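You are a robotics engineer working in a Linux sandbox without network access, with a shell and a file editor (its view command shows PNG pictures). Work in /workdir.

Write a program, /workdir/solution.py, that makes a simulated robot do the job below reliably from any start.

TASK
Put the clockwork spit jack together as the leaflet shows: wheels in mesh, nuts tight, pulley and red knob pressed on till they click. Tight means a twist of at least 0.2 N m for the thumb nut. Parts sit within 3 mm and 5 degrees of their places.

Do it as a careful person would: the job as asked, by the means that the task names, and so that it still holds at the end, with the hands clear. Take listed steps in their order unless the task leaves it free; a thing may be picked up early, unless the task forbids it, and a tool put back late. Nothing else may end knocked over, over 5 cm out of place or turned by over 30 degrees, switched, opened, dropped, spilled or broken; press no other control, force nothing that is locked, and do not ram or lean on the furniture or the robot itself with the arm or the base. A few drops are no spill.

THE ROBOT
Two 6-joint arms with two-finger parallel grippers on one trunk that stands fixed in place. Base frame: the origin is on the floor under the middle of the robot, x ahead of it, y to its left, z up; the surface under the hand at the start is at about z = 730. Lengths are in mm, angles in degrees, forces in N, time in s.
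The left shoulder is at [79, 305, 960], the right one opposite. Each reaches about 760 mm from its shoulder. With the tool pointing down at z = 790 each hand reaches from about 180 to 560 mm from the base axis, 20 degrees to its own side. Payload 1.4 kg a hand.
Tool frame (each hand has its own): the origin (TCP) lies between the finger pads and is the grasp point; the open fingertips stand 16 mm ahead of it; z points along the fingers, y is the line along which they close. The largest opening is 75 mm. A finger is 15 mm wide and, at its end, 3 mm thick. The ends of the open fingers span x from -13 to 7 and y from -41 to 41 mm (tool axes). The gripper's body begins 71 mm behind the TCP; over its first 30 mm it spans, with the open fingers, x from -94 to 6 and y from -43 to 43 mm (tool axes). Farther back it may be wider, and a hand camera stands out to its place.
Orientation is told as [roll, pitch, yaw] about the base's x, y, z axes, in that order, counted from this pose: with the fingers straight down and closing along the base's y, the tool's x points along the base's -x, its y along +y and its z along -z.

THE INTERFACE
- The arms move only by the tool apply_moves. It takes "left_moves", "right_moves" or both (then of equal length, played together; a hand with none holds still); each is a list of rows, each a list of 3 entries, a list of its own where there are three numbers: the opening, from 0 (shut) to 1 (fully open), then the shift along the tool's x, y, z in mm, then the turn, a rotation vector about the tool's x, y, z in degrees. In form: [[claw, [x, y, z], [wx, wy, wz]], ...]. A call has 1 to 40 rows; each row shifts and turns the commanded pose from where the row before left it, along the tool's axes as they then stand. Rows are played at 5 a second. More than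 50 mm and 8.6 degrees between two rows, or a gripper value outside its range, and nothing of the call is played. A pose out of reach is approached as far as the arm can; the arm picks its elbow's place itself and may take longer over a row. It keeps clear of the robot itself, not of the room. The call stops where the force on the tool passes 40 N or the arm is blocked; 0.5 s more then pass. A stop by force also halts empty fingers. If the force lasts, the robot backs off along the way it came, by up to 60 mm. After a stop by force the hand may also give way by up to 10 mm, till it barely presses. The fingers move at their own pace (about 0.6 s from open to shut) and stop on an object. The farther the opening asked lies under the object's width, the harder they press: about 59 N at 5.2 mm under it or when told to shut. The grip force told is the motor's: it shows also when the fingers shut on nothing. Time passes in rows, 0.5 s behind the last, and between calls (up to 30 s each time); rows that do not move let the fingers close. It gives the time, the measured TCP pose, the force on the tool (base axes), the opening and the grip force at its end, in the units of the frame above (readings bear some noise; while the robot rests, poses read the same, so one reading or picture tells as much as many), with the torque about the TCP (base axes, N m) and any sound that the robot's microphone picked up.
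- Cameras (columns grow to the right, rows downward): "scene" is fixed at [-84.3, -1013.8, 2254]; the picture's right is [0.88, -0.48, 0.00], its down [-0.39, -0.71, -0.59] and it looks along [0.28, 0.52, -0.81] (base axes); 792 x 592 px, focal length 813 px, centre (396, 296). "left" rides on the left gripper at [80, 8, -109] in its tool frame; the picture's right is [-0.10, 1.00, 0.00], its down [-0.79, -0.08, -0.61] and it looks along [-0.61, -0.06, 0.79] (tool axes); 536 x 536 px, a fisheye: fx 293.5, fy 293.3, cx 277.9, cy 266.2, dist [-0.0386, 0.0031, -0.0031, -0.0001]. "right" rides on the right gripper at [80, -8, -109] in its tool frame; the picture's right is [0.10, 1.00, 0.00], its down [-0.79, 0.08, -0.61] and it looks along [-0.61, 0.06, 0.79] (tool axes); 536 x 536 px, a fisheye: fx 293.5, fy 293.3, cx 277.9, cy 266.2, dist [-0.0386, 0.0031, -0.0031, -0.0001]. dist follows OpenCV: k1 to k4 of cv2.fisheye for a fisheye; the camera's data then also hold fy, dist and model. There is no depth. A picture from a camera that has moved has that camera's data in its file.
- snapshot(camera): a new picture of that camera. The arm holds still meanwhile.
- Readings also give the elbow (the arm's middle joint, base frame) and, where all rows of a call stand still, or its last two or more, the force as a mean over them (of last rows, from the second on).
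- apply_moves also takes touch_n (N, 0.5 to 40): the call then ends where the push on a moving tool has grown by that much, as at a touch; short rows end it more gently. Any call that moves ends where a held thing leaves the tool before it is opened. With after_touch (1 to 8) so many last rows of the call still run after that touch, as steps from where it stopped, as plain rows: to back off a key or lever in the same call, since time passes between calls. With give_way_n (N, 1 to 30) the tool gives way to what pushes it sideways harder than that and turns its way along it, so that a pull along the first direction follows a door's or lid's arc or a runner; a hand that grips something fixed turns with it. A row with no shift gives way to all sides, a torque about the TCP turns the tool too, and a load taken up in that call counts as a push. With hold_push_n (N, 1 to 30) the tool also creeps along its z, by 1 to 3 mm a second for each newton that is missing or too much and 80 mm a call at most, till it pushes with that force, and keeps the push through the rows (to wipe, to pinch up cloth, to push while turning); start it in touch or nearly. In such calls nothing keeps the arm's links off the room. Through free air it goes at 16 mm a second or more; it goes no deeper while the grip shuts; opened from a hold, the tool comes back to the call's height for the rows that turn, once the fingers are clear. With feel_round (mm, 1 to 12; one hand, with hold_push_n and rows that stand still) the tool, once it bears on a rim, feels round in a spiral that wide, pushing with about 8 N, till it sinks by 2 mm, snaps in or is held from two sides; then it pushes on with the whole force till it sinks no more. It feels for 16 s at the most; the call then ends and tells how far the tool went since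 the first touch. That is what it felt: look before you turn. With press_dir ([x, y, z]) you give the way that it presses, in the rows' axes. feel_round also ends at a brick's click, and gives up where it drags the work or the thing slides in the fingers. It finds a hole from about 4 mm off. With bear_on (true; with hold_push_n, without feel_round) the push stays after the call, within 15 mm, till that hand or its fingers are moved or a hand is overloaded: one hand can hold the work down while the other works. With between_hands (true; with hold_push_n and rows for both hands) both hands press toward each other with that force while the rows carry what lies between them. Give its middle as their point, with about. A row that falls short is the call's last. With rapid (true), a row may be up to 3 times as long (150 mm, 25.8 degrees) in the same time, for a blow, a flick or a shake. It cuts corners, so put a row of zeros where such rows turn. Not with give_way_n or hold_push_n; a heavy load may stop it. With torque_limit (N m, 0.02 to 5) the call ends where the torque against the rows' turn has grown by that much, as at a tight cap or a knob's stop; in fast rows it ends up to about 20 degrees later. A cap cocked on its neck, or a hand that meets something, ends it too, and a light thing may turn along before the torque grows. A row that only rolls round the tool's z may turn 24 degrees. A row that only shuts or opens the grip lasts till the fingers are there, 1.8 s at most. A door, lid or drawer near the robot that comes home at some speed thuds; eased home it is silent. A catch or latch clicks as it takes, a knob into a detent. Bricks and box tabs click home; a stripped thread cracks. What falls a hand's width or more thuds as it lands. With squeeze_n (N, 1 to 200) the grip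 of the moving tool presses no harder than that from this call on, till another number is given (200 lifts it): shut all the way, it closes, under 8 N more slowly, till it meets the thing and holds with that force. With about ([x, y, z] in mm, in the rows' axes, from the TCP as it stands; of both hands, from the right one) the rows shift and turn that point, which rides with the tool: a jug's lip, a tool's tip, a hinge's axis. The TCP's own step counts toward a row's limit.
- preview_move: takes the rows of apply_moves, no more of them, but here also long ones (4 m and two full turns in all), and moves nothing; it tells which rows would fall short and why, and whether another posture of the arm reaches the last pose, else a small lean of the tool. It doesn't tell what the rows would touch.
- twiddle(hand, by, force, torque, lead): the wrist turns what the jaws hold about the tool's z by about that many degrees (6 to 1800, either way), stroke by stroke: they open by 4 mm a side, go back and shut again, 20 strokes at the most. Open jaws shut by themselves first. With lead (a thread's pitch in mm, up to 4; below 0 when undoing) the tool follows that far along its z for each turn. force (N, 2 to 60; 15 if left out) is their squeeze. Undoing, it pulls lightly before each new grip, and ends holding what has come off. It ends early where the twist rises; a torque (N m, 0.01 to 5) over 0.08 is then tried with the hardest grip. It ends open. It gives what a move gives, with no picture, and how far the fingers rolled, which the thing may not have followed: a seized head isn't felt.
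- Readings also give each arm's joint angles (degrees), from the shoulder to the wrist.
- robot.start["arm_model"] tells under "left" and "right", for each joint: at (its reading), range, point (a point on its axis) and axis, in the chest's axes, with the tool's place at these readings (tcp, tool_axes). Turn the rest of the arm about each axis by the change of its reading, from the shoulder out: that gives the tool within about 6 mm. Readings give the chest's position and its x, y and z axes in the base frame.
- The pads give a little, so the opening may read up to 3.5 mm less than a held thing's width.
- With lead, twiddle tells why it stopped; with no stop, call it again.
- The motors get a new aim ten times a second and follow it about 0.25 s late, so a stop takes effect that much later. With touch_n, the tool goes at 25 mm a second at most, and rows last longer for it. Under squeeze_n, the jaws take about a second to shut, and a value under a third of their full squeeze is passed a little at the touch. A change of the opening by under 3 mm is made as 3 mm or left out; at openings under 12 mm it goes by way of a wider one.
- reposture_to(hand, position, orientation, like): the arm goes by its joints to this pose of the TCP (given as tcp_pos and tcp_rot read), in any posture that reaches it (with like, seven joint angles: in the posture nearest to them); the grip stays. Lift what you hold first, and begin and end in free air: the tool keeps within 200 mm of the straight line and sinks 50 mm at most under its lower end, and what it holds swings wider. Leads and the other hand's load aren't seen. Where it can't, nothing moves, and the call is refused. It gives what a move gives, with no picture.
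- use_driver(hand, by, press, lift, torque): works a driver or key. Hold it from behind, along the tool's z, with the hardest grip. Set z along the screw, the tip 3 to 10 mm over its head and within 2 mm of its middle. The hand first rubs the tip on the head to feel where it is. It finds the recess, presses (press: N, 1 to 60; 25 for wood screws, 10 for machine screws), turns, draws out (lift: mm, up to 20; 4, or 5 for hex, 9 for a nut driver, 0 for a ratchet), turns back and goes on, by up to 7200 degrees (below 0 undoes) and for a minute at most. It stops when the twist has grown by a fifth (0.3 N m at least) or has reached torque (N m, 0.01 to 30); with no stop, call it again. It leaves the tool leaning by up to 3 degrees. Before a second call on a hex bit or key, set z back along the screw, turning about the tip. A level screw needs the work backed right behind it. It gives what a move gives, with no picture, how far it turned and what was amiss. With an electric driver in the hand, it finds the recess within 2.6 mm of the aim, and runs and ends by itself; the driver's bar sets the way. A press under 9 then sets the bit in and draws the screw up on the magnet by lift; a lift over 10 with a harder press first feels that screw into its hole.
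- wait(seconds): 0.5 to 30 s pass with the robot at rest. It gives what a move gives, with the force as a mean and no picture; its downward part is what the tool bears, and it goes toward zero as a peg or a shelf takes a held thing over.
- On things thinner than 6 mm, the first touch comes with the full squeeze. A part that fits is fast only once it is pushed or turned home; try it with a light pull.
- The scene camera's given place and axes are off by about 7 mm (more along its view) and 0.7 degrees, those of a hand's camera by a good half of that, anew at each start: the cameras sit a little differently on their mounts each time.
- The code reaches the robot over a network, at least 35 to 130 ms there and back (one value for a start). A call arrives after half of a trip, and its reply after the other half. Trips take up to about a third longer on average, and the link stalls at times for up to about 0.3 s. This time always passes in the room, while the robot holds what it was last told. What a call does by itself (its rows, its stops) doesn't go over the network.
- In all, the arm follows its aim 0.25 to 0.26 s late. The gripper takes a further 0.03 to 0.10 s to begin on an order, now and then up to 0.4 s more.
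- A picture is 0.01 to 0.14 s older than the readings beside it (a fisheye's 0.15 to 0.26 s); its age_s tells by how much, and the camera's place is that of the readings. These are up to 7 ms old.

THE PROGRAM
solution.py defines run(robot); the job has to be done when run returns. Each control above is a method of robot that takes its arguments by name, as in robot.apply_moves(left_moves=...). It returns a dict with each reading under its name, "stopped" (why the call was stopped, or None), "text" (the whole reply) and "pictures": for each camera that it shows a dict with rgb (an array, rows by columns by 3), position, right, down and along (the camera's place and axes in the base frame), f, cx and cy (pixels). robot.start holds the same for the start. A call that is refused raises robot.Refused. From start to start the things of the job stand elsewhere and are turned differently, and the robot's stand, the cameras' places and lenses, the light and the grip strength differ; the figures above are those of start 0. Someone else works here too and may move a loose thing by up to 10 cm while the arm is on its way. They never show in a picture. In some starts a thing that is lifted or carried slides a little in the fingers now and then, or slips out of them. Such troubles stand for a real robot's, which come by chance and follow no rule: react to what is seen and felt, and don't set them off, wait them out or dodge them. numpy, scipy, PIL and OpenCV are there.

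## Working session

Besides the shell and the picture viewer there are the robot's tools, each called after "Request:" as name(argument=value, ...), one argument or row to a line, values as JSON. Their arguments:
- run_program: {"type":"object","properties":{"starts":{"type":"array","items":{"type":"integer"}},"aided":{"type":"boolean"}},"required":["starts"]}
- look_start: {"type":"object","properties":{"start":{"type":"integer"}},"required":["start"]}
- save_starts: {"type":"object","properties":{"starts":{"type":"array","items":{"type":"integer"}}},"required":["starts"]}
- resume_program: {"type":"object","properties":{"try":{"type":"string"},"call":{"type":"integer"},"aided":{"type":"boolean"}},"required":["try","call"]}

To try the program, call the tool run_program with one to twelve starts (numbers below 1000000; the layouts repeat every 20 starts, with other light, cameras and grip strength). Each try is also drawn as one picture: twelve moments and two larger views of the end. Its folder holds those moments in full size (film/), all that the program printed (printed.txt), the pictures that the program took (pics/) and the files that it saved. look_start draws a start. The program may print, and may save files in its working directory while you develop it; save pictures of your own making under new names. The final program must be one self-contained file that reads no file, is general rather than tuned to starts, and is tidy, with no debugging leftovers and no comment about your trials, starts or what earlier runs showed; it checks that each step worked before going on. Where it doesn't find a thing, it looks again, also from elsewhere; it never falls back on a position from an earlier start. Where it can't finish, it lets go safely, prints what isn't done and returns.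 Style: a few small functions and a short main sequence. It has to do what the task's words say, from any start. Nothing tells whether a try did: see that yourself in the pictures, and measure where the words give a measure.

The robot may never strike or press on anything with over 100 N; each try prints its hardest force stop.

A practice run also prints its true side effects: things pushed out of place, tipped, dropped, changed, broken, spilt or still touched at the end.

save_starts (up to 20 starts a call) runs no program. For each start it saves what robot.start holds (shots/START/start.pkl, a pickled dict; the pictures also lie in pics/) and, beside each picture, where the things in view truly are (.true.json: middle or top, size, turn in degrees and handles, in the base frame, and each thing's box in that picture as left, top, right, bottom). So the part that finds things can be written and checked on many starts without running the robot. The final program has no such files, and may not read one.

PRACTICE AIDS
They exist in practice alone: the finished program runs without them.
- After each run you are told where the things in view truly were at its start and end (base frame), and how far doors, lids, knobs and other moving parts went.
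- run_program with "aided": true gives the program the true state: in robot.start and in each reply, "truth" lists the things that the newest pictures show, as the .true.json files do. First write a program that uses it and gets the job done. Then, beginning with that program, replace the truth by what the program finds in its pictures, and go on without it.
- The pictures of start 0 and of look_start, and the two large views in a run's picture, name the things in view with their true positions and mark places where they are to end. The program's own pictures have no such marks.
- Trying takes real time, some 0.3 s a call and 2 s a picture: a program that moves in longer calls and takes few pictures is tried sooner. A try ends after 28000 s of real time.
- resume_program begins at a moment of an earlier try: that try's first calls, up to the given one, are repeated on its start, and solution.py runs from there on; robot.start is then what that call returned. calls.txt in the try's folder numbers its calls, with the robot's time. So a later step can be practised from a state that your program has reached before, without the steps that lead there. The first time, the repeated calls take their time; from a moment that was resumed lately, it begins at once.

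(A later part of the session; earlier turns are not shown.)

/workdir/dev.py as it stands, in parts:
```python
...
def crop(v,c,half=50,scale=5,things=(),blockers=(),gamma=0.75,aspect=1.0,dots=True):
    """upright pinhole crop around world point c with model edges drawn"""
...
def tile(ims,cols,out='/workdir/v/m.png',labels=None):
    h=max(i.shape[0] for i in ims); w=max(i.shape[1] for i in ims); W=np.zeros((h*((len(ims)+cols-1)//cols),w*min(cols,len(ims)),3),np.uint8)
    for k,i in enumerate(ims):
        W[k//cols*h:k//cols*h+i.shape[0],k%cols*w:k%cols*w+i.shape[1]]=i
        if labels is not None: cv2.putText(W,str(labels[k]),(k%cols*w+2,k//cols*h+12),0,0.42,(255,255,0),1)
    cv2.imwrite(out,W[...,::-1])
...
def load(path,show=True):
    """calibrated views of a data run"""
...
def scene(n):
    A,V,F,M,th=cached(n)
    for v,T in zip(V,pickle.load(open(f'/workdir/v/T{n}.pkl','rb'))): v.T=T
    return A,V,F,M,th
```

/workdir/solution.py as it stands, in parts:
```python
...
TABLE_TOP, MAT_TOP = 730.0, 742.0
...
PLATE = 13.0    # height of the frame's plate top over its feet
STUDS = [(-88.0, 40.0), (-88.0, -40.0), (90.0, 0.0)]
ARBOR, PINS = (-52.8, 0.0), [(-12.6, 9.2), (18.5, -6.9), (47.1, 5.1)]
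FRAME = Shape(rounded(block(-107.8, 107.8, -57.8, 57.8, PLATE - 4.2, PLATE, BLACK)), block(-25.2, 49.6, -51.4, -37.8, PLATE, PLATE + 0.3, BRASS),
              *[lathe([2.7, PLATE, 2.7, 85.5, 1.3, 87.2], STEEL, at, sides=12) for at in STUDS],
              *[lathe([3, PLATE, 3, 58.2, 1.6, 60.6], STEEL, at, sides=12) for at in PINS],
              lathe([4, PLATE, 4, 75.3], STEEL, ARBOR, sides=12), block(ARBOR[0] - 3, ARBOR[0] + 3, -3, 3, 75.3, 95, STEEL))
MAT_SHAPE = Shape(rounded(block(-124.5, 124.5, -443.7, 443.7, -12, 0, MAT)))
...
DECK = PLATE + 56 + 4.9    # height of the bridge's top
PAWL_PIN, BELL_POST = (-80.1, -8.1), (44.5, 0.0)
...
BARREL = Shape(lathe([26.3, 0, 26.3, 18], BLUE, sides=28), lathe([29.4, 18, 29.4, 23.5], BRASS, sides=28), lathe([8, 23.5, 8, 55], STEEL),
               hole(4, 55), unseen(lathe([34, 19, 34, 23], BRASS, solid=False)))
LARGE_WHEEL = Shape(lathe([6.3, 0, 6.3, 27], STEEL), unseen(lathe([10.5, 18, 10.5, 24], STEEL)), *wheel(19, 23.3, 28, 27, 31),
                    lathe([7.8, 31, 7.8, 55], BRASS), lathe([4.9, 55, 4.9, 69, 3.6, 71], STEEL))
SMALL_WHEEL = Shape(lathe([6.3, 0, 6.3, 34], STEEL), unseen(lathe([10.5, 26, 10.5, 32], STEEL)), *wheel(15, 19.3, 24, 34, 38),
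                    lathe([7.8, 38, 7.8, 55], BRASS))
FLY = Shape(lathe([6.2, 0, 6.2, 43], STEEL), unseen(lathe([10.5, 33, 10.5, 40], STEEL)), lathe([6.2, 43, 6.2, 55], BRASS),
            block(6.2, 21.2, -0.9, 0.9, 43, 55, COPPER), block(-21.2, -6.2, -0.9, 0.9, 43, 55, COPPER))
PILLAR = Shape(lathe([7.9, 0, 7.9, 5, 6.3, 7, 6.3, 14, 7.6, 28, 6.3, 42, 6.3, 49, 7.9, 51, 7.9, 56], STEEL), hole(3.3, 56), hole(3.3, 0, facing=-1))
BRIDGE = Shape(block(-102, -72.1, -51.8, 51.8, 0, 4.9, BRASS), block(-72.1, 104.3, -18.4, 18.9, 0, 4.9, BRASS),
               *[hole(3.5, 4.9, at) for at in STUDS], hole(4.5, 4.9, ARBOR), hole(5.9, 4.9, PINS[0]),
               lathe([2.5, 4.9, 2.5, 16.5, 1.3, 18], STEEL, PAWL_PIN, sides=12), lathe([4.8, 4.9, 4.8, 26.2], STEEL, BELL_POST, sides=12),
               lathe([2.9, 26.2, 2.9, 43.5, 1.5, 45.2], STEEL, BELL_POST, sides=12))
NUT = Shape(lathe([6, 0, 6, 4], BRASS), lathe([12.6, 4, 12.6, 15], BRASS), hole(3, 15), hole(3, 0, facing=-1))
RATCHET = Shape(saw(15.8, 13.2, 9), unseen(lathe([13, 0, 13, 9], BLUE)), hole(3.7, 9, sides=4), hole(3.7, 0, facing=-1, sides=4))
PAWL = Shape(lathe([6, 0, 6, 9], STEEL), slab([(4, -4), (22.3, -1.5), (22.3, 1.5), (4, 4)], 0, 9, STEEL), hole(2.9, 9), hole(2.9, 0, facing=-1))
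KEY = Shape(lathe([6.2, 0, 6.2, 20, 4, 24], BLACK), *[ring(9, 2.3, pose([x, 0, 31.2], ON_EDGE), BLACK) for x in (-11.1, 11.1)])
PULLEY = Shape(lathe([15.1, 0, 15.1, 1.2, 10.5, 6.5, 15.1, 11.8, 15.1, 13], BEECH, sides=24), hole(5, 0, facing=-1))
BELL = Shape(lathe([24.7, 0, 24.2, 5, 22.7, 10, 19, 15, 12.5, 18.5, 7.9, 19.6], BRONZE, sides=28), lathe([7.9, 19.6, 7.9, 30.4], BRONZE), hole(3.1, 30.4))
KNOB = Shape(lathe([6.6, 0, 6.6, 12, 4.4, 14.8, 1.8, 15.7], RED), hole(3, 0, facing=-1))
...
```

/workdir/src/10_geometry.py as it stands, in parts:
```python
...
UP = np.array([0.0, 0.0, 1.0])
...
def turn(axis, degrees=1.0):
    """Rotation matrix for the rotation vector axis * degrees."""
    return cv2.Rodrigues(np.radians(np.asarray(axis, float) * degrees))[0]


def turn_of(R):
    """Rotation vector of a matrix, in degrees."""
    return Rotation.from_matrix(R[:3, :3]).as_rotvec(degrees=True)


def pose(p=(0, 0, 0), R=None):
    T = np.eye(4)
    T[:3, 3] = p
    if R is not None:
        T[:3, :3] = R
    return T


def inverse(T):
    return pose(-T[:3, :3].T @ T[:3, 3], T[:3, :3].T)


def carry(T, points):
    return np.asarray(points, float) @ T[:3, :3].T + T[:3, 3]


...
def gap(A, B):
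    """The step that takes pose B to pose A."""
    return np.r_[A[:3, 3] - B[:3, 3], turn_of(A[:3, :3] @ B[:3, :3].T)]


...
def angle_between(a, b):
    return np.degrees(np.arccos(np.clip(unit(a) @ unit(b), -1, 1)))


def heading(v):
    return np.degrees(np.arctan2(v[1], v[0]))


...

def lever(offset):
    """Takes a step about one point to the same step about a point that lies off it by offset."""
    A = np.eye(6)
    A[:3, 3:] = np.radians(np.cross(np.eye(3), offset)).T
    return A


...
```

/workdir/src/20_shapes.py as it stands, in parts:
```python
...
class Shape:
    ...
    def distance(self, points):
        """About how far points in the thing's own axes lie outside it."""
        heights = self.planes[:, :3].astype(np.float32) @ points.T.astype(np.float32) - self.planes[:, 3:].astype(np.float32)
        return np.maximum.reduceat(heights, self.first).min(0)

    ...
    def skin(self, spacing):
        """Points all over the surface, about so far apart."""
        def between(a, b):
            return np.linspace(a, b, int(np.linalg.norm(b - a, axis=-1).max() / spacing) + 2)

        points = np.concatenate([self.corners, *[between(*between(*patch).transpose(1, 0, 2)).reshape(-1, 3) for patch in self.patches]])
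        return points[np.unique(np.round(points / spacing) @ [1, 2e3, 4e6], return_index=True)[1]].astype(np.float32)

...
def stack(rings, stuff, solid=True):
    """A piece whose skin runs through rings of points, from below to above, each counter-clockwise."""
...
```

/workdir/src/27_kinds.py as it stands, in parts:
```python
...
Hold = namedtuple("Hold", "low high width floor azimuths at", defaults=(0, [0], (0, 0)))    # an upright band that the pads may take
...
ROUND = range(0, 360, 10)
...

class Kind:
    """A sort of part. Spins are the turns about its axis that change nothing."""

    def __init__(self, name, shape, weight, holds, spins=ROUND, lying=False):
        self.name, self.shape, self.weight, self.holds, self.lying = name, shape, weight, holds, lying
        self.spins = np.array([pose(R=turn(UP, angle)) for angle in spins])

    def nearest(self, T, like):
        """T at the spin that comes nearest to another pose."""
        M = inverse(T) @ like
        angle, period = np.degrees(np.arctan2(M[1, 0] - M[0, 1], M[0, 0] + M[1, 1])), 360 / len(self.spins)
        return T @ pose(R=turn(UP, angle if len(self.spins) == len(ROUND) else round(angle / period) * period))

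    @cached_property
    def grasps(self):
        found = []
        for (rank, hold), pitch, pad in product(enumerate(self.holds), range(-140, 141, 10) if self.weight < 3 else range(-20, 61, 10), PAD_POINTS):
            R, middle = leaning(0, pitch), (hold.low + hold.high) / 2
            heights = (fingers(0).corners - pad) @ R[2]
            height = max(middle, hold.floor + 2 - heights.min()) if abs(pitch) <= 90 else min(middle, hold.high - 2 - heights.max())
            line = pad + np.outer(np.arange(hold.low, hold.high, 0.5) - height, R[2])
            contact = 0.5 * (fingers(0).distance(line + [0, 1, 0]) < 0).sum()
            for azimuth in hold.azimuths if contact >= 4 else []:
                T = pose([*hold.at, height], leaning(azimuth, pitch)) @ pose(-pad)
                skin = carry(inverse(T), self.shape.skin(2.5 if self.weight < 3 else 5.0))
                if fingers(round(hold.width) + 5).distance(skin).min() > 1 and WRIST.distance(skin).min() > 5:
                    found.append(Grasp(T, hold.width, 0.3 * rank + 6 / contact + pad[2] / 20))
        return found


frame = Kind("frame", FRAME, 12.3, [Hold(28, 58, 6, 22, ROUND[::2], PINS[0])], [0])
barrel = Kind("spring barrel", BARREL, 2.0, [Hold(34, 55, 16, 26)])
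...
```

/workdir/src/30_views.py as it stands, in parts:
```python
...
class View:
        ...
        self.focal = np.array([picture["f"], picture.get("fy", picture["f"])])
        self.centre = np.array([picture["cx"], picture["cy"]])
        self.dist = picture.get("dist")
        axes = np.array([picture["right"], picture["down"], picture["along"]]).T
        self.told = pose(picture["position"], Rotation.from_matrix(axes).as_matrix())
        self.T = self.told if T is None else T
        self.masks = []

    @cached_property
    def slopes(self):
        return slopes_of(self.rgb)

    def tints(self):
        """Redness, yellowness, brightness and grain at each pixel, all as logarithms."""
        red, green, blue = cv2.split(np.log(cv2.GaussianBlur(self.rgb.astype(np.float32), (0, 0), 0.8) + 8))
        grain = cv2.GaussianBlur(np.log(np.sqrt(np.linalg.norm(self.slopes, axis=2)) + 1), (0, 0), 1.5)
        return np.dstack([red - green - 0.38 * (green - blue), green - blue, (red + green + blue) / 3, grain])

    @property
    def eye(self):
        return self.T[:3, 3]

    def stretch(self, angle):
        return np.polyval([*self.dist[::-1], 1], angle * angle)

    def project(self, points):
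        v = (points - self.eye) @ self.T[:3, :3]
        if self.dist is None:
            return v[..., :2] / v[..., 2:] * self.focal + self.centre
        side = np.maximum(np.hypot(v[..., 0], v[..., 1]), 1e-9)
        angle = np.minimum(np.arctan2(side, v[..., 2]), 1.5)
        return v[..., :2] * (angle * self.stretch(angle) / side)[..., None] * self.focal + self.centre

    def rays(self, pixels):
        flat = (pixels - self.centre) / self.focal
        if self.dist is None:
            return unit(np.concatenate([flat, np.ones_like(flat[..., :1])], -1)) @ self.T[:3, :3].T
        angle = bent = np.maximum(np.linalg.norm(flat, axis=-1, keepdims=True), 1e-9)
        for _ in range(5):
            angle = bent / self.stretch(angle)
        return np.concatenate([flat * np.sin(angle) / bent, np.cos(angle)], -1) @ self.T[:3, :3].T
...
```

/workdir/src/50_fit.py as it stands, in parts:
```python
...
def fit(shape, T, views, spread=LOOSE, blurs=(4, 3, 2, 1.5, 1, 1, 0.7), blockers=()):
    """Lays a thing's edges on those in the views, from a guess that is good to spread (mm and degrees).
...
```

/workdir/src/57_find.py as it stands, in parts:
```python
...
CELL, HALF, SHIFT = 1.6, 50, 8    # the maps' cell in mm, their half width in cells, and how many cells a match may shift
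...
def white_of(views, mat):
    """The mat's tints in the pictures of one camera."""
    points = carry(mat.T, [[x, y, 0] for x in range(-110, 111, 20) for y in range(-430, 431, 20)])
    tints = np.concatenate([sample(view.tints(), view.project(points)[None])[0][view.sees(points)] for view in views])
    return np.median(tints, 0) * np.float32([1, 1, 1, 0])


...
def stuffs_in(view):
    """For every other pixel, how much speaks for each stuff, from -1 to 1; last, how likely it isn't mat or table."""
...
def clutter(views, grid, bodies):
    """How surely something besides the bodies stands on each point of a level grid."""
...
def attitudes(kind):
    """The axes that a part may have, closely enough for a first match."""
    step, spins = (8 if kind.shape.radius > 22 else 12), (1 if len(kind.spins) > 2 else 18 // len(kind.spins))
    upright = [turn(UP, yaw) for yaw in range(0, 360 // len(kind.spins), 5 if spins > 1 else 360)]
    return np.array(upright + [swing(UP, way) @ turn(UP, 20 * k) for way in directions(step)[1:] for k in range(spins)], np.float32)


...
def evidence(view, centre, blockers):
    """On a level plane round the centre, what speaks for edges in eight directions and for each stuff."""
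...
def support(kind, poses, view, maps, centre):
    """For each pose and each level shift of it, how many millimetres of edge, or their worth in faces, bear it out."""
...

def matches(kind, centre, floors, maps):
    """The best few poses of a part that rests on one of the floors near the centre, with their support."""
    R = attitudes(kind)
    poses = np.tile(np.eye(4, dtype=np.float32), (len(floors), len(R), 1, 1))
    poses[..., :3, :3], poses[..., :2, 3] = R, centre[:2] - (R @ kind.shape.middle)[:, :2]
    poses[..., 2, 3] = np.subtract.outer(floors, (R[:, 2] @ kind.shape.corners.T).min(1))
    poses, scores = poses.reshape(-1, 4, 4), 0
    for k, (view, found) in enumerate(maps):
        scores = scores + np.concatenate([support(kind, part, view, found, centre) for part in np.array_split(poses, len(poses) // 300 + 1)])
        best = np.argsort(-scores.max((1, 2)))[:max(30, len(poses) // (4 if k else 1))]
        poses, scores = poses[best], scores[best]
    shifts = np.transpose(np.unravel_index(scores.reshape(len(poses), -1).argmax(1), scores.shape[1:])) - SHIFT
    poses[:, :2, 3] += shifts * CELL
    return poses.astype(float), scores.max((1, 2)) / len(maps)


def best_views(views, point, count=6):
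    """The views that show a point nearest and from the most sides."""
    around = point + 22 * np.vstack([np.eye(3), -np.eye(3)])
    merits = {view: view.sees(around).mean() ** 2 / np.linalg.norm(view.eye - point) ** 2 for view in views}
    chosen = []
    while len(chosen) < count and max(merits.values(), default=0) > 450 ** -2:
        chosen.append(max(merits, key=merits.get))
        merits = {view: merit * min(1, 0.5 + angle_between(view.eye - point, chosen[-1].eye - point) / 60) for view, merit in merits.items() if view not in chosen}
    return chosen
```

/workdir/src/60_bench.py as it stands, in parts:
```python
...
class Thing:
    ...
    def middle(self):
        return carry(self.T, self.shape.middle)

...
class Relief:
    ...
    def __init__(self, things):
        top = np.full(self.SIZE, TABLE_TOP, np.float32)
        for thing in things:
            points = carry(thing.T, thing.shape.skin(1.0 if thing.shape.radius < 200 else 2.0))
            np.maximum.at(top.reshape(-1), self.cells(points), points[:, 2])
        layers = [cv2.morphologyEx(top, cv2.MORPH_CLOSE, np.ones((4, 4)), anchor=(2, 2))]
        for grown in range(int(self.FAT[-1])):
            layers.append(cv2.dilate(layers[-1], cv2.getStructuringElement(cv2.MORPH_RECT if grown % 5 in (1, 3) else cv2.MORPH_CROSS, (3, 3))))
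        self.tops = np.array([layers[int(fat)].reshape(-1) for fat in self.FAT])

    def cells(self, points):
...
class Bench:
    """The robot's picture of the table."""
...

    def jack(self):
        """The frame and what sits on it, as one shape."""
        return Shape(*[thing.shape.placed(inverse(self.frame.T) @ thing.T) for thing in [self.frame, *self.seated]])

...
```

```bash
cd /workdir; export OMP_NUM_THREADS=1 OPENBLAS_NUM_THREADS=1
cat > _t.py <<'E'
exec(open('dev.py').read())
ims=[];labs=[]
def distinct(kind,poses,count=5):
    ch=[]
    for T in poses:
        if all(np.linalg.norm(carry(T,kind.shape.middle)-carry(U,kind.shape.middle))>4 or np.linalg.norm(turn_of(kind.nearest(T,U)[:3,:3]@U[:3,:3].T))>20 for U in ch): ch.append(T)
    return ch[:count]
for n in range(20):
    A,V,F,M,th=scene(n); out,Br=pickle.load(open(f'v/P{n}.pkl','rb')); line=[]
    for a in A.values(): a.white=white_of([v for v in V if v.arm is a][-6:],Thing(MAT_SHAPE,M))
    for t in th:
        if t['kind'] in (frame,bridge) or t.get('tilt',0)<5: continue
        k=t['kind']; c=[(o[3][k.name][1][0],o[1],np.linalg.norm((carry(o[3][k.name][0][0],k.shape.middle)-t['c'])[:2]),o) for o in out if o[3]]
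        g=max([x for x in c if x[2]<15],key=lambda x:x[0]); vs=best_views(V,g[3][0]); bl=[(FRAME,F),(BRIDGE,Br)]
        maps=[(v,evidence(v,g[3][0],bl)) for v in vs]; R=[]
        for T in distinct(k,g[3][3][k.name][0]):
            T2,sh,_=fit(k.shape,T,vs,np.array([3,3,1.5,8,8,8]),(3,2,1.5,1,1,1),bl)
            sup=np.mean([support(k,T2[None].astype(np.float32),v,m,g[3][0])[0,SHIFT,SHIFT] for v,m in maps])
            R.append((sh,sup,T2))
        print(n,k.name,t['tilt'],' | '.join(f"{sh:.2f} {sup:.0f} T{angle_between(T[:3,2],UP):.0f} d{np.linalg.norm(carry(T,k.shape.middle)-t['c']):.0f}" for sh,sup,T in R))
        T=max(R,key=lambda r:r[0]*r[1])[2]
        ims.append(np.hstack([crop(v,carry(T,k.shape.middle),max(30,k.shape.radius+5),60/max(30,k.shape.radius+5),[(k.shape,T)] if i else [])[:119,:119] for i,v in enumerate([vs[0],vs[0]])])); labs.append(f'{n} {k.name[:6]} {t["tilt"]}')
    stuffs_in.cache_clear()
tile(ims,6,labels=labs)
E
python3 _t.py
```

```text
0 pillar 90 0.46 84 T88 d2 | 0.34 78 T99 d6 | 0.41 89 T84 d3 | 0.45 85 T91 d2 | 0.36 82 T94 d5
0 ratchet 48 0.38 79 T130 d1 | 0.49 92 T49 d0 | 0.29 51 T31 d4 | 0.37 80 T131 d1 | 0.49 92 T48 d0
1 pillar 90 0.33 81 T83 d9 | 0.31 73 T100 d10 | 0.30 75 T106 d13 | 0.32 74 T75 d12 | 0.36 68 T89 d9
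2 pillar 90 0.39 121 T86 d6 | 0.39 100 T91 d6 | 0.39 122 T97 d6 | 0.36 103 T82 d7 | 0.34 72 T100 d7
2 thumb nut 27 0.62 135 T24 d2 | 0.44 123 T158 d3 | 0.60 119 T22 d2 | 0.59 122 T18 d2 | 0.45 92 T35 d2
2 thumb nut 30 0.59 89 T32 d2 | 0.51 82 T146 d4 | 0.35 66 T162 d3 | 0.56 92 T30 d2 | 0.39 56 T30 d4
2 thumb nut 10 0.71 136 T12 d1 | 0.52 122 T164 d3 | 0.50 117 T163 d3 | 0.67 138 T6 d2 | 0.71 133 T14 d1
3 pillar 90 0.36 83 T91 d1 | 0.27 64 T97 d5 | 0.29 43 T95 d14 | 0.32 72 T89 d2 | 0.37 85 T87 d3
3 ratchet 26 0.27 57 T154 d1 | 0.29 65 T27 d1 | 0.28 62 T154 d1 | 0.27 61 T154 d1 | 0.25 53 T153 d1
3 thumb nut 180 0.49 108 T177 d2 | 0.38 71 T156 d4 | 0.37 66 T159 d4 | 0.37 70 T8 d1 | 0.34 61 T158 d3
4 fly 83 0.56 146 T82 d2 | 0.43 85 T94 d6 | 0.55 147 T82 d2 | 0.38 95 T98 d9 | 0.55 141 T82 d2
4 pillar 90 0.38 113 T89 d7 | 0.39 99 T94 d6 | 0.36 112 T94 d8 | 0.41 113 T90 d8 | 0.39 98 T102 d6
4 pillar 90 0.44 122 T89 d2 | 0.43 118 T90 d2 | 0.43 115 T97 d4 | 0.44 123 T87 d3 | 0.38 117 T98 d5
4 bell 22 0.70 215 T22 d1 | 0.45 155 T13 d6 | 0.42 154 T15 d5 | 0.37 147 T16 d9 | 0.43 150 T24 d7
5 large wheel 60 0.46 158 T59 d2 | 0.29 68 T64 d3 | 0.33 106 T47 d2 | 0.30 45 T52 d3 | 0.29 63 T71 d3
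5 ratchet 34 0.35 83 T145 d1 | 0.36 81 T145 d1 | 0.36 97 T35 d0 | 0.23 67 T20 d3 | 0.25 69 T152 d2
5 thumb nut 90 0.39 54 T87 d2 | 0.36 44 T92 d5 | 0.24 31 T127 d4 | 0.24 31 T54 d1 | 0.25 34 T52 d2
5 pulley 90 0.39 63 T78 d3 | 0.36 60 T102 d3 | 0.47 56 T91 d0 | 0.28 48 T133 d2 | 0.29 48 T107 d5
6 thumb nut 30 0.47 133 T148 d4 | 0.66 144 T32 d1 | 0.64 141 T29 d2 | 0.40 107 T164 d2 | 0.51 119 T19 d3
7 thumb nut 90 0.45 53 T87 d2 | 0.44 41 T90 d3 | 0.41 50 T84 d2 | 0.26 20 T58 d3 | 0.30 20 T125 d5
9 pillar 90 0.24 56 T101 d12 | 0.26 51 T97 d12 | 0.26 43 T88 d11 | 0.27 38 T93 d12 | 0.25 43 T82 d12
9 pulley 30 0.53 95 T30 d2 | 0.46 89 T150 d2 | 0.35 65 T5 d8 | 0.32 54 T21 d2 | 0.31 51 T32 d1
10 ratchet 39 0.44 107 T39 d0 | 0.33 101 T138 d0 | 0.44 108 T40 d0 | 0.33 92 T137 d0 | 0.36 91 T138 d1
10 pawl 45 0.56 77 T45 d0 | 0.54 78 T136 d1 | 0.41 55 T152 d3 | 0.53 72 T136 d1 | 0.38 52 T25 d3
10 thumb nut 32 0.53 93 T35 d2 | 0.41 79 T145 d4 | 0.49 88 T32 d2 | 0.35 53 T4 d4 | 0.32 50 T171 d1
11 key 100 0.52 162 T101 d2 | 0.40 126 T97 d2 | 0.31 88 T93 d5 | 0.28 74 T98 d4 | 0.35 80 T112 d5
12 pillar 90 0.48 96 T90 d2 | 0.50 116 T88 d2 | 0.47 112 T87 d2 | 0.36 86 T76 d7 | 0.42 89 T98 d5
12 thumb nut 30 0.56 110 T31 d1 | 0.56 108 T27 d2 | 0.40 101 T149 d4 | 0.42 97 T151 d4 | 0.55 104 T28 d1
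13 thumb nut 31 0.60 99 T32 d1 | 0.44 84 T147 d4 | 0.57 101 T30 d2 | 0.38 73 T160 d3 | 0.59 98 T33 d2
13 thumb nut 28 0.61 132 T31 d1 | 0.45 113 T151 d3 | 0.62 124 T28 d2 | 0.44 93 T20 d2 | 0.45 96 T32 d2
14 key 100 0.59 157 T100 d3 | 0.40 74 T116 d6 | 0.58 164 T99 d3 | 0.32 74 T96 d5 | 0.26 61 T92 d7
15 thumb nut 29 0.62 130 T31 d1 | 0.60 128 T26 d1 | 0.61 129 T33 d1 | 0.43 114 T148 d4 | 0.42 114 T160 d2
16 thumb nut 90 0.46 68 T96 d6 | 0.43 70 T89 d3 | 0.37 51 T54 d5 | 0.44 57 T81 d4 | 0.37 52 T54 d4
16 thumb nut 90 0.42 62 T91 d1 | 0.39 61 T92 d4 | 0.32 41 T80 d4 | 0.32 30 T32 d4 | 0.37 34 T54 d3
17 thumb nut 49 0.51 89 T51 d1 | 0.53 89 T52 d1 | 0.40 76 T129 d4 | 0.34 65 T22 d4 | 0.35 66 T26 d4
17 pulley 35 0.46 86 T35 d3 | 0.43 79 T145 d3 | 0.30 57 T16 d6 | 0.29 60 T160 d6 | 0.26 46 T22 d3
18 key 100 0.60 159 T101 d2 | 0.45 95 T114 d5 | 0.46 129 T100 d2 | 0.33 79 T91 d5 | 0.33 57 T91 d4
18 thumb nut 37 0.67 127 T37 d1 | 0.48 104 T144 d4 | 0.45 101 T146 d4 | 0.62 120 T34 d1 | 0.63 126 T35 d1
19 thumb nut 49 0.56 101 T46 d1 | 0.41 91 T133 d4 | 0.32 71 T163 d1 | 0.38 70 T24 d3 | 0.40 68 T13 d6
19 pulley 34 0.53 101 T33 d1 | 0.47 87 T147 d1 | 0.42 100 T27 d2 | 0.37 87 T149 d2 | 0.37 84 T25 d3
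```

View /workdir/v/m.png

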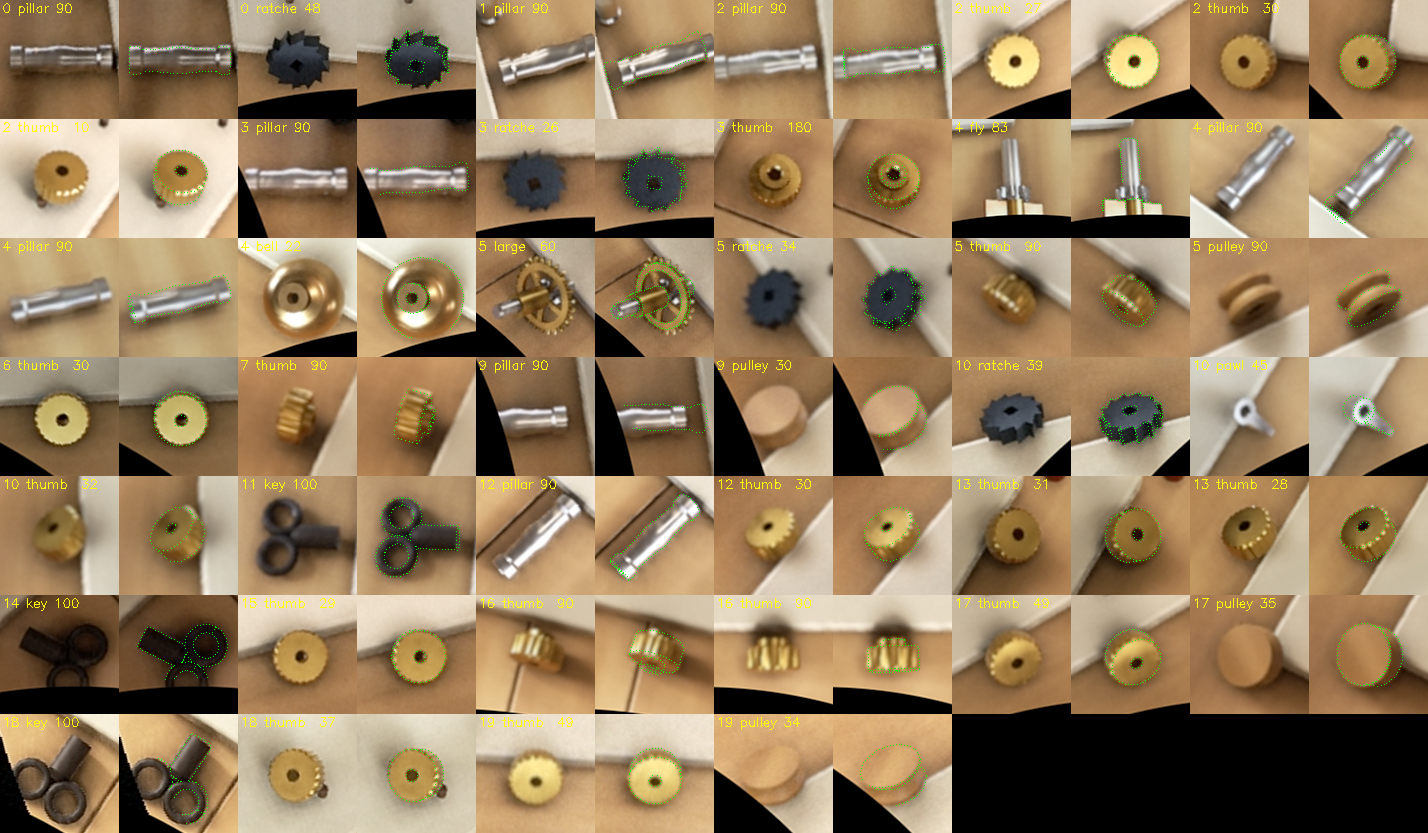

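```bash
cd /workdir; cat t/e3.py t/e4.py; ls runs | tr '\n' ' '; grep -h -n "" runs/019*/log.txt | cut -c1-190 | sed -n '1,40p'; python3 - <<'E'
exec(open('dev.py').read())
for n in range(20):
    F,frT,M=pickle.load(open(f'v/C{n}.pkl','rb')); print(n,M[:2,3].round(),round(heading(M[:3,0]),1),frT[:2,3].round(),round(heading(frT[:3,0])),end=' | ')
E
```

```text
def run(robot):
    B=Bench(Rec(robot)); L,R=B.arms; B.park(R); out=[]
    B.go(L,tp([330,40,880],20,-44)); a0=L.aim.copy()
    def rec(tag,a,n=1): L.play([a]*n); out.append((tag,a-a0,L.q-a0,L.reply['clock']))
    for j in (1,2,3):
        for d in (3,0):
            for k in range(3): rec('time',a0+np.eye(6)[j]*d)
    for j in range(6):
        for d in list(np.arange(0.3,2,.3))+list(np.arange(1.5,-2,-.3))+list(np.arange(-1.5,0.1,.3)): rec('stair%d'%j,a0+np.eye(6)[j]*d,2)
    rng=np.random.default_rng(0)
    for k in range(60): rec('rand',a0+rng.normal(0,1.2,6),2)
    pickle.dump(out,open('out.pk','wb'))
def goals_of(B,seat): return [B.frame.T@pose([*seat.at,seat.height],turn(UP,y)) for y in seat.yaws]
def spots_of(B,thing): return lambda:[free_spot(B,np.array([320,y]),np.array([50,50]),thing) for y in (270,-270)]
def run(robot):
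    B=back(robot,'/workdir/runs/013_start13/frame.pk'); L,R=B.arms
    for a in B.arms: a.bias=np.zeros(6)
    for t in B.things: t.kind=[k for k in KINDS if k.name==t.kind.name][0]
    seat=SEATS[4]
    th=[t for t in B.things if t.kind is seat.kind and not t.seat][0]
    m=plan(B,th,goals_of(B,seat),seat.lead+9,spots_of(B,th)); a=m.arm
    held=pick(B,th,m); goal=m.end
    B.go(a,raised(goal,seat.lead+9)@inverse(held),(th.shape,held))
    held,goal=find_seat(B,a,th,held,goal); keep('hover',B); pickle.dump((held,goal),open('hg.pk','wb'))
    tip=raised(goal,seat.lead)
    def where(tag): say(tag,gap(a.tool()@held,tip),a.force,a.bias)
    for k,off in enumerate([(0,0),(3,0),(-3,0),(0,3),(0,-3),(4,4),(0,0),(0,0)]):
        for mode in ('own','feel'):
            T=pose([*off,0])@tip; bear(a,th,held)
            a.move(raised(T,6)@inverse(held),5); a.settle(raised(T,4)@inverse(held),1.0,held[:3,3]); where(f'{mode} {off} hover')
            if mode=='own':
                a.move(raised(T,-6)@inverse(held),2); where('landed')
                if gap(a.tool()@held,tip)[2]>-3.5:
                    bear(a,th,held,1.5); t=np.linspace(0,1,40); r=2+5*t
                    a.follow([a.solve(pose([r_*np.cos(an),r_*np.sin(an),-6])@T@inverse(held)) for r_,an in zip(r,t*8*np.pi)]); where('spiral')
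                    a.move(raised(T,-8)@inverse(held),2); where('centre')
            else:
                a.play([a.aim]*2,hold_push_n=6,feel_round=5,press_dir=(-UP@a.tool()[:3,:3]).tolist()); where('felt'); a.aim=a.q
            h=gap(a.tool()@held,tip)[2]
            if h<-3: a.move(raised(tip,8)@inverse(held),4)
    in_hand(B,a,th,held,a.look(),IN_HAND*3)
002_start0 003_start0 004_start0 005_start0 005_start1 005_start2 005_start3 006_start12 006_start2 006_start3 007_start0 008_start12 008_start13 008_start3 008_start8 009_start13 009_start3 009_start9 010_start13 011_start13 012_start13 013_start13 014_start13 015_start13 016_start13 017_start13 018_start13 019_start13 020_start13 021_start13 022_start13 023_start13 024_start13 025_start0 025_start5 025_start7 026_start0 026_start1 026_start2 026_start3 026_start4 026_start5 026_start6 026_start7 026_start8 026_start9 027_start10 027_start11 027_start12 027_start13 027_start14 027_start15 027_start16 027_start17 027_start18 027_start19 028_start1 1:[292] ## [[-148.  -88.    2.  -88.    2. -118.]
2: [ 173.  118.  175.   88.  178.  118.]]
3:[293] apply l 4  [333.3, 98.0, 837.1] F [-0.2, 0.7, 0.1] M [0.01, 0.05, 0.02] w 24.5 57.7 
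4:[294] apply l 2  [334.2, 94.7, 840.1] F [1.4, -1.4, 0.1] M [0.01, 0.02, 0.0] w 24.5 58.0 
5:[295] apply l 2  [331.4, 96.9, 838.1] F [-0.1, 0.8, -0.1] M [-0.02, 0.02, 0.01] w 24.5 57.8 
6:[296] apply l 4  [331.3, 96.9, 835.1] F [-1.1, 0.9, 6.8] M [0.01, 0.04, -0.02] w 24.5 58.3 
7:[296] ## tap [0. 0.] [-2.1  0.9 -0.6] [-1.1  0.9  6.8]
8:[297] apply l 2  [333.1, 100.7, 838.9] F [-0.1, -0.5, -1.8] M [0.03, -0.03, 0.05] w 24.5 57.4 
9:[298] apply l 2  [333.1, 96.7, 836.1] F [-1.9, 2.5, 0.6] M [0.0, 0.07, -0.01] w 24.5 58.1 
10:[299] apply l 2  [335.0, 98.6, 839.7] F [0.7, -1.4, -1.5] M [-0.02, 0.01, 0.02] w 24.5 58.3 
11:[300] apply l 5  [334.5, 95.1, 830.6] F [-0.4, 0.2, 2.5] M [-0.02, 0.07, -0.05] w 24.5 58.6 
12:[301] apply l 2  [334.6, 95.1, 830.5] F [-1.8, 1.1, 3.6] M [-0.16, 0.02, 0.0] w 24.5 58.0 
13:[301] ## tap [0.5 0. ] [ 1.4 -1.  -5.3] [-1.8  1.1  3.6]
14:[302] apply l 13  [336.3, 94.9, 829.6] F [-2.3, 2.7, 2.3] M [0.05, 0.0, 0.02] w 24.3 58.5 
15:[302] ## turned [-2.3  2.7  2.3]
16:[303] apply l 3  [336.2, 94.9, 830.8] F [1.2, 0.4, -5.3] M [0.0, -0.04, 0.04] w 24.3 57.6 
17:[303] ## pull [ -0.5  -0.6  -4.9   0.3   0.3 -96.3] [ 1.2  0.4 -5.3]
18:[304] apply l 1  [336.3, 94.7, 830.5] F [0.9, 0.0, -2.9] M [0.04, -0.02, 0.01] w 24.3 57.6 
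19:[304] ## sweep 23
20:[305] apply l 1  [336.3, 94.6, 830.5] F [1.1, -0.1, -0.9] M [-0.02, -0.04, 0.01] w 35.3 0.1 
21:[306] apply l 40  [334.4, 96.5, 824.8] F [0.3, -0.5, 0.7] M [-0.01, 0.0, -0.05] w 35.3 0.1 
22:[307] apply l 4  [330.8, 93.0, 824.0] F [-0.7, 0.7, 0.7] M [-0.02, -0.02, -0.03] w 35.3 0.0 
23:[308] apply l 1 {'squeeze_n': 12} [334.0, 91.7, 824.0] F [-0.5, 0.7, 1.1] M [-0.01, -0.01, 0.0] w 24.8 9.6 
24:[308] ## shut [ 0.2  0.2 -2.6  0.1  0.   0.3] [-0.5  0.7  1.1] 24.8
25:[309] apply l 40 {'torque_limit': 0.15} [336.7, 96.6, 823.9] F [-1.3, 1.2, -0.4] M [0.0, -0.04, 0.04] w 24.8 10.1 
26:[310] apply l 4 {'torque_limit': 0.15} [338.3, 97.9, 823.6] F [-2.6, 1.9, -0.2] M [-0.12, -0.08, 0.06] w 24.8 10.4 
27:[310] ## stroke 0 None [ 0.6  1.7 -2.5  0.6 -0.  -0.2] [-2.6  1.9 -0.2] [-0.12, -0.08, 0.06] [[359.0, -430.0, 740.0], [358.0, -108.0, 740.0], [339.0, 102.0, 817.0]]
28:[311] ## [([339.0, 102.0, 817.0], 51.0)]
29:[312] apply l 1  [338.2, 97.6, 823.6] F [-1.8, 0.8, 0.4] M [-0.01, -0.04, -0.02] w 34.9 0.1 
30:[313] apply l 40  [336.2, 96.5, 824.4] F [-0.6, 0.7, -0.8] M [-0.03, 0.03, -0.03] w 34.9 0.1 
31:[314] apply l 6  [333.0, 92.3, 824.5] F [-0.5, 0.6, 0.3] M [0.0, 0.01, -0.03] w 34.9 0.0 
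32:[315] apply l 1 {'squeeze_n': 12} [334.0, 91.7, 824.7] F [0.4, 0.9, 0.8] M [-0.01, -0.07, -0.05] w 25.4 13.7 
33:[315] ## shut [ 0.4  0.5 -1.9  0.   0.2  0.2] [0.4 0.9 0.8] 25.4
34:[316] apply l 40 {'torque_limit': 0.15} [337.0, 96.7, 824.9] F [1.2, -0.3, -0.2] M [-0.02, -0.03, 0.05] w 24.8 11.2 
35:[317] apply l 4 {'torque_limit': 0.15} [337.9, 96.8, 824.5] F [-3.2, 2.1, 0.0] M [-0.08, 0.0, 0.03] w 24.8 11.6 
36:[317] ## stroke 1 None [ 1.   1.7 -1.6  0.5 -0.3 -0.1] [-3.2  2.1  0. ] [-0.08, 0.0, 0.03] [[359.0, -430.0, 740.0], [358.0, -108.0, 740.0], [339.0, 102.0, 816.0]]
37:[318] ## [([339.0, 102.0, 816.0], -159.0)]
38:[319] apply l 1  [337.7, 98.1, 824.7] F [-2.1, 0.7, -0.1] M [0.02, -0.05, 0.03] w 34.9 0.1 
39:[320] apply l 40  [334.5, 97.4, 826.3] F [0.2, 0.0, -0.3] M [-0.05, 0.03, -0.05] w 34.9 0.0 
40:[321] apply l 6  [333.1, 93.8, 825.9] F [-0.8, 0.5, -0.3] M [0.0, -0.01, -0.03] w 34.9 0.2 
0 [ 484. -122.] 0.2 [ 497. -121.] -90 | 1 [532. 188.] 1.7 [563. 207.] 89 | 2 [537.  28.] 0.3 [549.  29.] -90 | 3 [486. -17.] 1.1 [499. -16.] -89 | 4 [593. -71.] 0.2 [606. -70.] -90 | 5 [545. -42.] -2.2 [558. -41.] -92 | 6 [540.  85.] -0.1 [555.  77.] -94 | 7 [580. -90.] -1.3 [634. -82.] 87 | 8 [ 543. -132.] -0.7 [ 556. -130.] -91 | 9 [498. 125.] 0.1 [511. 127.] -90 | 10 [549. -99.] -1.6 [562. -98.] -92 | 11 [590. -81.] -0.6 [603. -80.] -91 | 12 [497.  67.] -1.2 [510.  68.] -91 | 13 [499.  -5.] 2.5 [511.  -3.] -88 | 14 [535.  13.] -1.7 [548.  15.] -92 | 15 [558.  18.] -1.0 [579.  -0.] 84 | 16 [548.  -8.] 2.1 [558.   7.] 7 | 17 [551. 183.] 0.9 [563. 185.] -89 | 18 [552. -49.] 2.3 [565. -47.] -88 | 19 [539. -28.] -0.5 [552. -26.] -90 | 
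```

```bash
cd /workdir; export OMP_NUM_THREADS=1 OPENBLAS_NUM_THREADS=1
python3 - <<'E'
s=open('src/27_kinds.py').read()
a=s.index('class Kind'); b=s.index('    @cached_property\n    def grasps')
s=s[:a]+'''class Kind:
    """A sort of part. Spins are the turns about its axis that change nothing, and flip is such a turn end for end."""

    def __init__(self, name, shape, weight, holds, spins=ROUND, flip=None, lean=0):
        self.name, self.shape, self.weight, self.holds, self.flip = name, shape, weight, holds, flip
        self.lean = lean    # degrees off upright from which it still drops on its foot
        self.spins = np.array([pose(R=turn(UP, angle)) for angle in spins])
        self.twins = self.spins if flip is None else np.concatenate([self.spins, flip @ self.spins])

    def nearest(self, T, like):
        """T at the spin and flip that come nearest to another pose."""
        T = T if self.flip is None or T[:3, 2] @ like[:3, 2] > 0 else T @ self.flip
        M = inverse(T) @ like
        angle, period = np.degrees(np.arctan2(M[1, 0] - M[0, 1], M[0, 0] + M[1, 1])), 360 / len(self.spins)
        return T @ pose(R=turn(UP, angle if len(self.spins) == len(ROUND) else round(angle / period) * period))

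    def apart(self, A, B):
        """How far two poses lie apart, in millimetres and degrees."""
        A = self.nearest(A, B)
        return np.linalg.norm(carry(A, self.shape.middle) - carry(B, self.shape.middle)), np.linalg.norm(gap(A, B)[3:])

'''+s[b:]
a=s.index('frame = Kind(')
s=s[:a]+'''OVER = turn([1, 0, 0], 180)
frame = Kind("frame", FRAME, 12.3, [Hold(28, 58, 6, 22, ROUND[::2], PINS[0])], [0])
barrel = Kind("spring barrel", BARREL, 2.0, [Hold(34, 55, 16, 26)], lean=15)
large_wheel = Kind("large wheel", LARGE_WHEEL, 1.0, [Hold(37, 55, 15.6, 33), Hold(55, 69, 9.8, 55)])
small_wheel = Kind("small wheel", SMALL_WHEEL, 0.7, [Hold(38, 55, 15.6, 39), Hold(8, 24, 12.6)])
fly = Kind("fly", FLY, 0.5, [Hold(43, 55, 12.4, 43.5, (0, 180)), Hold(43, 55, 42.4, 0, (90, 270)), Hold(8, 30, 12.4, 0, (90, 270))], (0, 180))
pillar = Kind("pillar", PILLAR, 0.5, [Hold(28, 56, 15.6), Hold(49, 56, 15.8), Hold(22, 34, 15.2)], flip=pose([0, 0, 56], OVER))
bridge = Kind("bridge", BRIDGE, 3.0, [Hold(0, 4.9, 37.3, -12, (0, 180), (-22, 0.2)), Hold(4.9, 26.2, 9.6, 5, ROUND[::2], BELL_POST)], [0])
nut = Kind("thumb nut", NUT, 0.4, [Hold(4, 15, 25.2, 1)], lean=15)
ratchet = Kind("ratchet", RATCHET, 0.3, [Hold(0, 9, 31.6, 0, (0, 30, 60))], range(0, 360, 90), lean=30)
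pawl = Kind("pawl", PAWL, 0.1, [Hold(0, 9, 12, 0, (0, 180, 20, 200, -20, 160, 40, 220))], [0], lean=15)
key = Kind("key", KEY, 0.3, [Hold(25, 38, 4.6, 25, (0, 180)), Hold(0, 20, 12.4, 0, (0, 90, 180, 270)), Hold(26, 36, 44.8, 0, (90, 270))], (0, 180))
pulley = Kind("pulley", PULLEY, 0.1, [Hold(0, 13, 30.2)], lean=30)
bell = Kind("bell", BELL, 0.8, [Hold(19.6, 30.4, 15.8, 19.5), Hold(0, 8, 49)], lean=30)
knob = Kind("red knob", KNOB, 0.05, [Hold(0, 12, 13.2)], lean=15)

# A part's place in the frame's axes. Lead is how far it goes down from its peg's tip, sink how much of that it goes unforced,
# and catch how far off the tip it still slips over it.
Seat = namedtuple("Seat", "kind at height lead sink catch yaws", defaults=[7, 1.7, (0,)])
SEATS = [Seat(barrel, ARBOR, PLATE, 81.5), Seat(large_wheel, PINS[0], PLATE, 46), Seat(small_wheel, PINS[1], PLATE, 46),
         Seat(fly, PINS[2], PLATE, 46, yaws=range(0, 180, 15)), *[Seat(pillar, at, PLATE, 72.2) for at in STUDS],
         Seat(bridge, (0, 0), DECK - 4.9, 25), *[Seat(nut, at, DECK, 11.3, 5) for at in STUDS],
         Seat(ratchet, ARBOR, DECK, 21, catch=1.0), Seat(pawl, PAWL_PIN, DECK, 13, yaws=(-25,)), Seat(key, ARBOR, DECK + 9, 12, catch=0.8),
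         Seat(pulley, PINS[0], DECK + 1.5, 8.5, 6.5), Seat(bell, BELL_POST, DECK + 4, 19), Seat(knob, BELL_POST, DECK + 34, 5.8, 4.5)]
'''
open('src/27_kinds.py','w').write(s)

s=open('src/30_views.py').read()
s=s.replace('''    @cached_property
    def slopes(self):
''','''    @property
    @lru_cache(14)
    def slopes(self):
''')
open('src/30_views.py','w').write(s)

s=open('src/57_find.py').read()
s=s.replace('''def matches(kind, centre, floors, maps):
    """The best few poses of a part that rests on one of the floors near the centre, with their support."""
    R = attitudes(kind)
''','''def matches(kind, R, centre, floors, maps):
    """The best few poses of a part with one of the axes R that rests on one of the floors near the centre, with their support."""
''')
s=s.replace('''def best_views(''','''def recognise(kind, R, centre, floors, views, blockers):
    """How much speaks for a part near the centre, and its likeliest pose; R are the axes to begin from."""
    maps, guesses, best = [(view, evidence(view, centre, blockers)) for view in views], [], (0.0, None)
    for T in matches(kind, R, centre, floors, maps)[0]:
        if all((np.array(kind.apart(T, other)) > (3, 20)).any() or upright(T, 1) != upright(other, 1) for other in guesses):
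            guesses.append(T)
    for guess in guesses[:5] + [T for T in guesses[5:] if upright(T, 1)][:1]:
        spread = np.array([3, 3, 0.7, 0.3, 0.3, 8] if upright(guess, 1) else [3, 3, 1.5, 8, 8, 8])
        T, share, _ = fit(kind.shape, guess, views, spread, (3, 2, 1.5, 1, 1, 1), blockers)
        borne = np.mean([support(kind, T[None].astype(np.float32), view, found, centre)[0, SHIFT, SHIFT] for view, found in maps])
        usual = 1.15 if upright(guess, 1) else 1 if T[2, 2] > -0.3 or kind.flip is not None else 0.9
        best = max(best, (share * borne * usual, kind.nearest(T, guess)), key=lambda b: b[0])
    return best


def best_views(''')
open('src/57_find.py','w').write(s)

s=open('src/10_geometry.py').read()
s=s.replace('''def lever(''','''def upright(T, within):
    return angle_between(T[:3, 2], UP) < within


def lever(''')
open('src/10_geometry.py','w').write(s)

s=open('src/60_bench.py').read()
s=s.replace('''        layers = [cv2.morphologyEx(top, cv2.MORPH_CLOSE, np.ones((4, 4)), anchor=(2, 2))]
        for grown in range(int(self.FAT[-1])):
            layers.append(cv2.dilate(layers[-1], cv2.getStructuringElement(cv2.MORPH_RECT if grown % 5 in (1, 3) else cv2.MORPH_CROSS, (3, 3))))
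        self.tops = np.array([layers[int(fat)].reshape(-1) for fat in self.FAT])
''','''        top, self.tops = cv2.morphologyEx(top, cv2.MORPH_CLOSE, np.ones((5, 5))), []
        for grown in range(int(self.FAT[-1]) + 1):
            self.tops += [top.reshape(-1)] * (grown in self.FAT)
            top = cv2.dilate(top, cv2.getStructuringElement(cv2.MORPH_RECT if grown % 5 in (1, 3) else cv2.MORPH_CROSS, (3, 3)))
''')
s=s.replace('''    def jack(self):''','''    @property
    def missing(self):
        """The kinds of which not all parts have been found."""
        needed, found = [seat.kind for seat in SEATS], [thing.kind for thing in self.things]
        return [kind for kind in dict.fromkeys(needed) if found.count(kind) < needed.count(kind)]

    def bodies_near(self, point, without=None, reach=110):
        return [t.body for t in self.things if t is not without and np.linalg.norm(t.middle - point) < reach + t.shape.radius]

    def floors(self, point):
        """The heights of what a part may rest on there."""
        outside = (np.abs(carry(inverse(self.mat.T), point)[:2]) - MAT_SHAPE.corners.max(0)[:2]).max()
        return [MAT_TOP] * int(outside < 20) + [TABLE_TOP] * int(outside > -30)

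    def jack(self):''')
open('src/60_bench.py','w').write(s)
E
cat > src/62_look.py <<'E'
# ---------------------------------------------------------------- finding things

def overlaps(kind, T, bodies):
    """Whether a part at this pose would lie inside one of the bodies."""
    points = carry(T, kind.shape.skin(4.0))
    return any((shape.distance(carry(inverse(B), points)) < -1).mean() > 0.08 for shape, B in bodies)


def examine(bench, kind, point, views, R=None, without=None):
    """How much speaks for a part near a point, and its pose."""
    centre = np.r_[point[:2], MAT_TOP + 13]
    views, bodies = best_views(views, centre), bench.bodies_near(centre, without)
    merit, T = recognise(kind, attitudes(kind) if R is None else R, centre, bench.floors(centre), views, bodies) if views else (0, None)
    return (0, None) if T is None or overlaps(kind, T, bodies) else (merit, T)


def sightings_in(bench, views, clear):
    """For each heap in the views that is so clear, the best match of each missing kind as its rough merit, kind and middle."""
    grid = carry(bench.mat.T, np.stack(np.meshgrid(np.arange(-330, 140, 3), np.arange(-550, 551, 3), [0], indexing="ij"), -1)[:, :, 0])
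    heaps, found = clutter(views, grid, [bench.mat.body] + [thing.body for thing in bench.things]), []
    for centre in grid[(heaps == cv2.dilate(heaps, np.ones((7, 7)))) & (heaps > clear)] + 13 * UP:
        bodies = bench.bodies_near(centre)
        if all(shape.distance(carry(inverse(T), centre - np.outer([0, 6, 20], UP))).min() > 9 for shape, T in bodies):
            maps = [(view, evidence(view, centre, bodies)) for view in best_views(views, centre)]
            for kind in bench.missing if maps else []:
                if kind is not bridge:
                    poses, scores = matches(kind, attitudes(kind), centre, bench.floors(centre), maps)
                    found.append((0.55 * scores[0], kind, carry(poses[0], kind.shape.middle)))
    return found


def take_stock(bench, views, clear, least):
    """Adds the missing parts that the views show, the surest first."""
    queue = [(*entry, None, None) for entry in sightings_in(bench, views, clear)]
    while queue := sorted((entry for entry in queue if entry[0] > least and entry[1] in bench.missing), key=lambda entry: entry[0]):
        merit, kind, point, T, neighbours = queue.pop()
        bodies = bench.bodies_near(point, reach=45)
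        if neighbours == len(bodies):
            say('found', kind.name, round(merit), point, round(angle_between(T[:3, 2], UP)))
            bench.things.append(Thing(kind.shape, kind.nearest(T, pose()) if kind.flip is not None else T, kind))
        elif all(shape.distance(carry(inverse(B), point[None]))[0] > 2 for shape, B in bodies):
            merit, T = examine(bench, kind, point, views)
            if T is not None:
                point = carry(T, kind.shape.middle)
                queue.append((merit, kind, point, T, len(bench.bodies_near(point, reach=45))))
E
cat >> dev.py <<'E'
def say(*a): pass
def snap(*a): pass
def bench_of(n):
    A,V,F,M,th=scene(n); B=Bench.__new__(Bench); B.arms=list(A.values()); B.mat=Thing(MAT_SHAPE,M); B.frame=Thing(FRAME,F,frame); B.known=(None,None)
    B.things=[B.frame,Thing(BRIDGE,pickle.load(open(f'/workdir/v/P{n}.pkl','rb'))[1],bridge)]
    for a in B.arms: a.white=white_of([v for v in V if v.arm is a][-6:],B.mat)
    return B,V,th
E
cat > _s.py <<'E'
exec(open('dev.py').read())
_ex=examine; cnt=[0]
def examine(*a,**k): cnt[0]+=1; return _ex(*a,**k)
for n in range(int(sys.argv[1]),20,2):
    t0=time.time(); B,V,th=bench_of(n); got=[]; cnt[0]=0
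    def say(*a): got.append(a)
    take_stock(B,V,.58,12)
    line=[]
    for g in got:
        c=[t for t in th if t['kind'].name==g[1]]; t=min(c,key=lambda t:np.linalg.norm(t['c']-g[3])) if c else None
        d=np.linalg.norm((t['c']-g[3])[:2]) if t else -1
        line.append(f"{g[1].split()[-1][:4]} {g[2]}"+(f"(d{d:.0f} T{g[4]}/{t.get('tilt',0) if t else '?'})" if d>3 or (t and abs(t.get('tilt',0)-g[4])>4) or (not t and g[4]>1) else ''))
    print(n,f'{time.time()-t0:.0f}s',cnt[0],[k.name for k in B.missing],' '.join(line),flush=True)
    pickle.dump([(t.kind.name,t.T) for t in B.things],open(f'v/S{n}.pkl','wb')); stuffs_in.cache_clear()
E
(python3 _s.py 0 > v/o0.txt 2>&1 & python3 _s.py 1 > v/o1.txt 2>&1; wait); cat v/o0.txt v/o1.txt
```

```text
Still running in the background as job /tmp/bash_jobs.1000/b0b145d245b9 (pid 5706).
```

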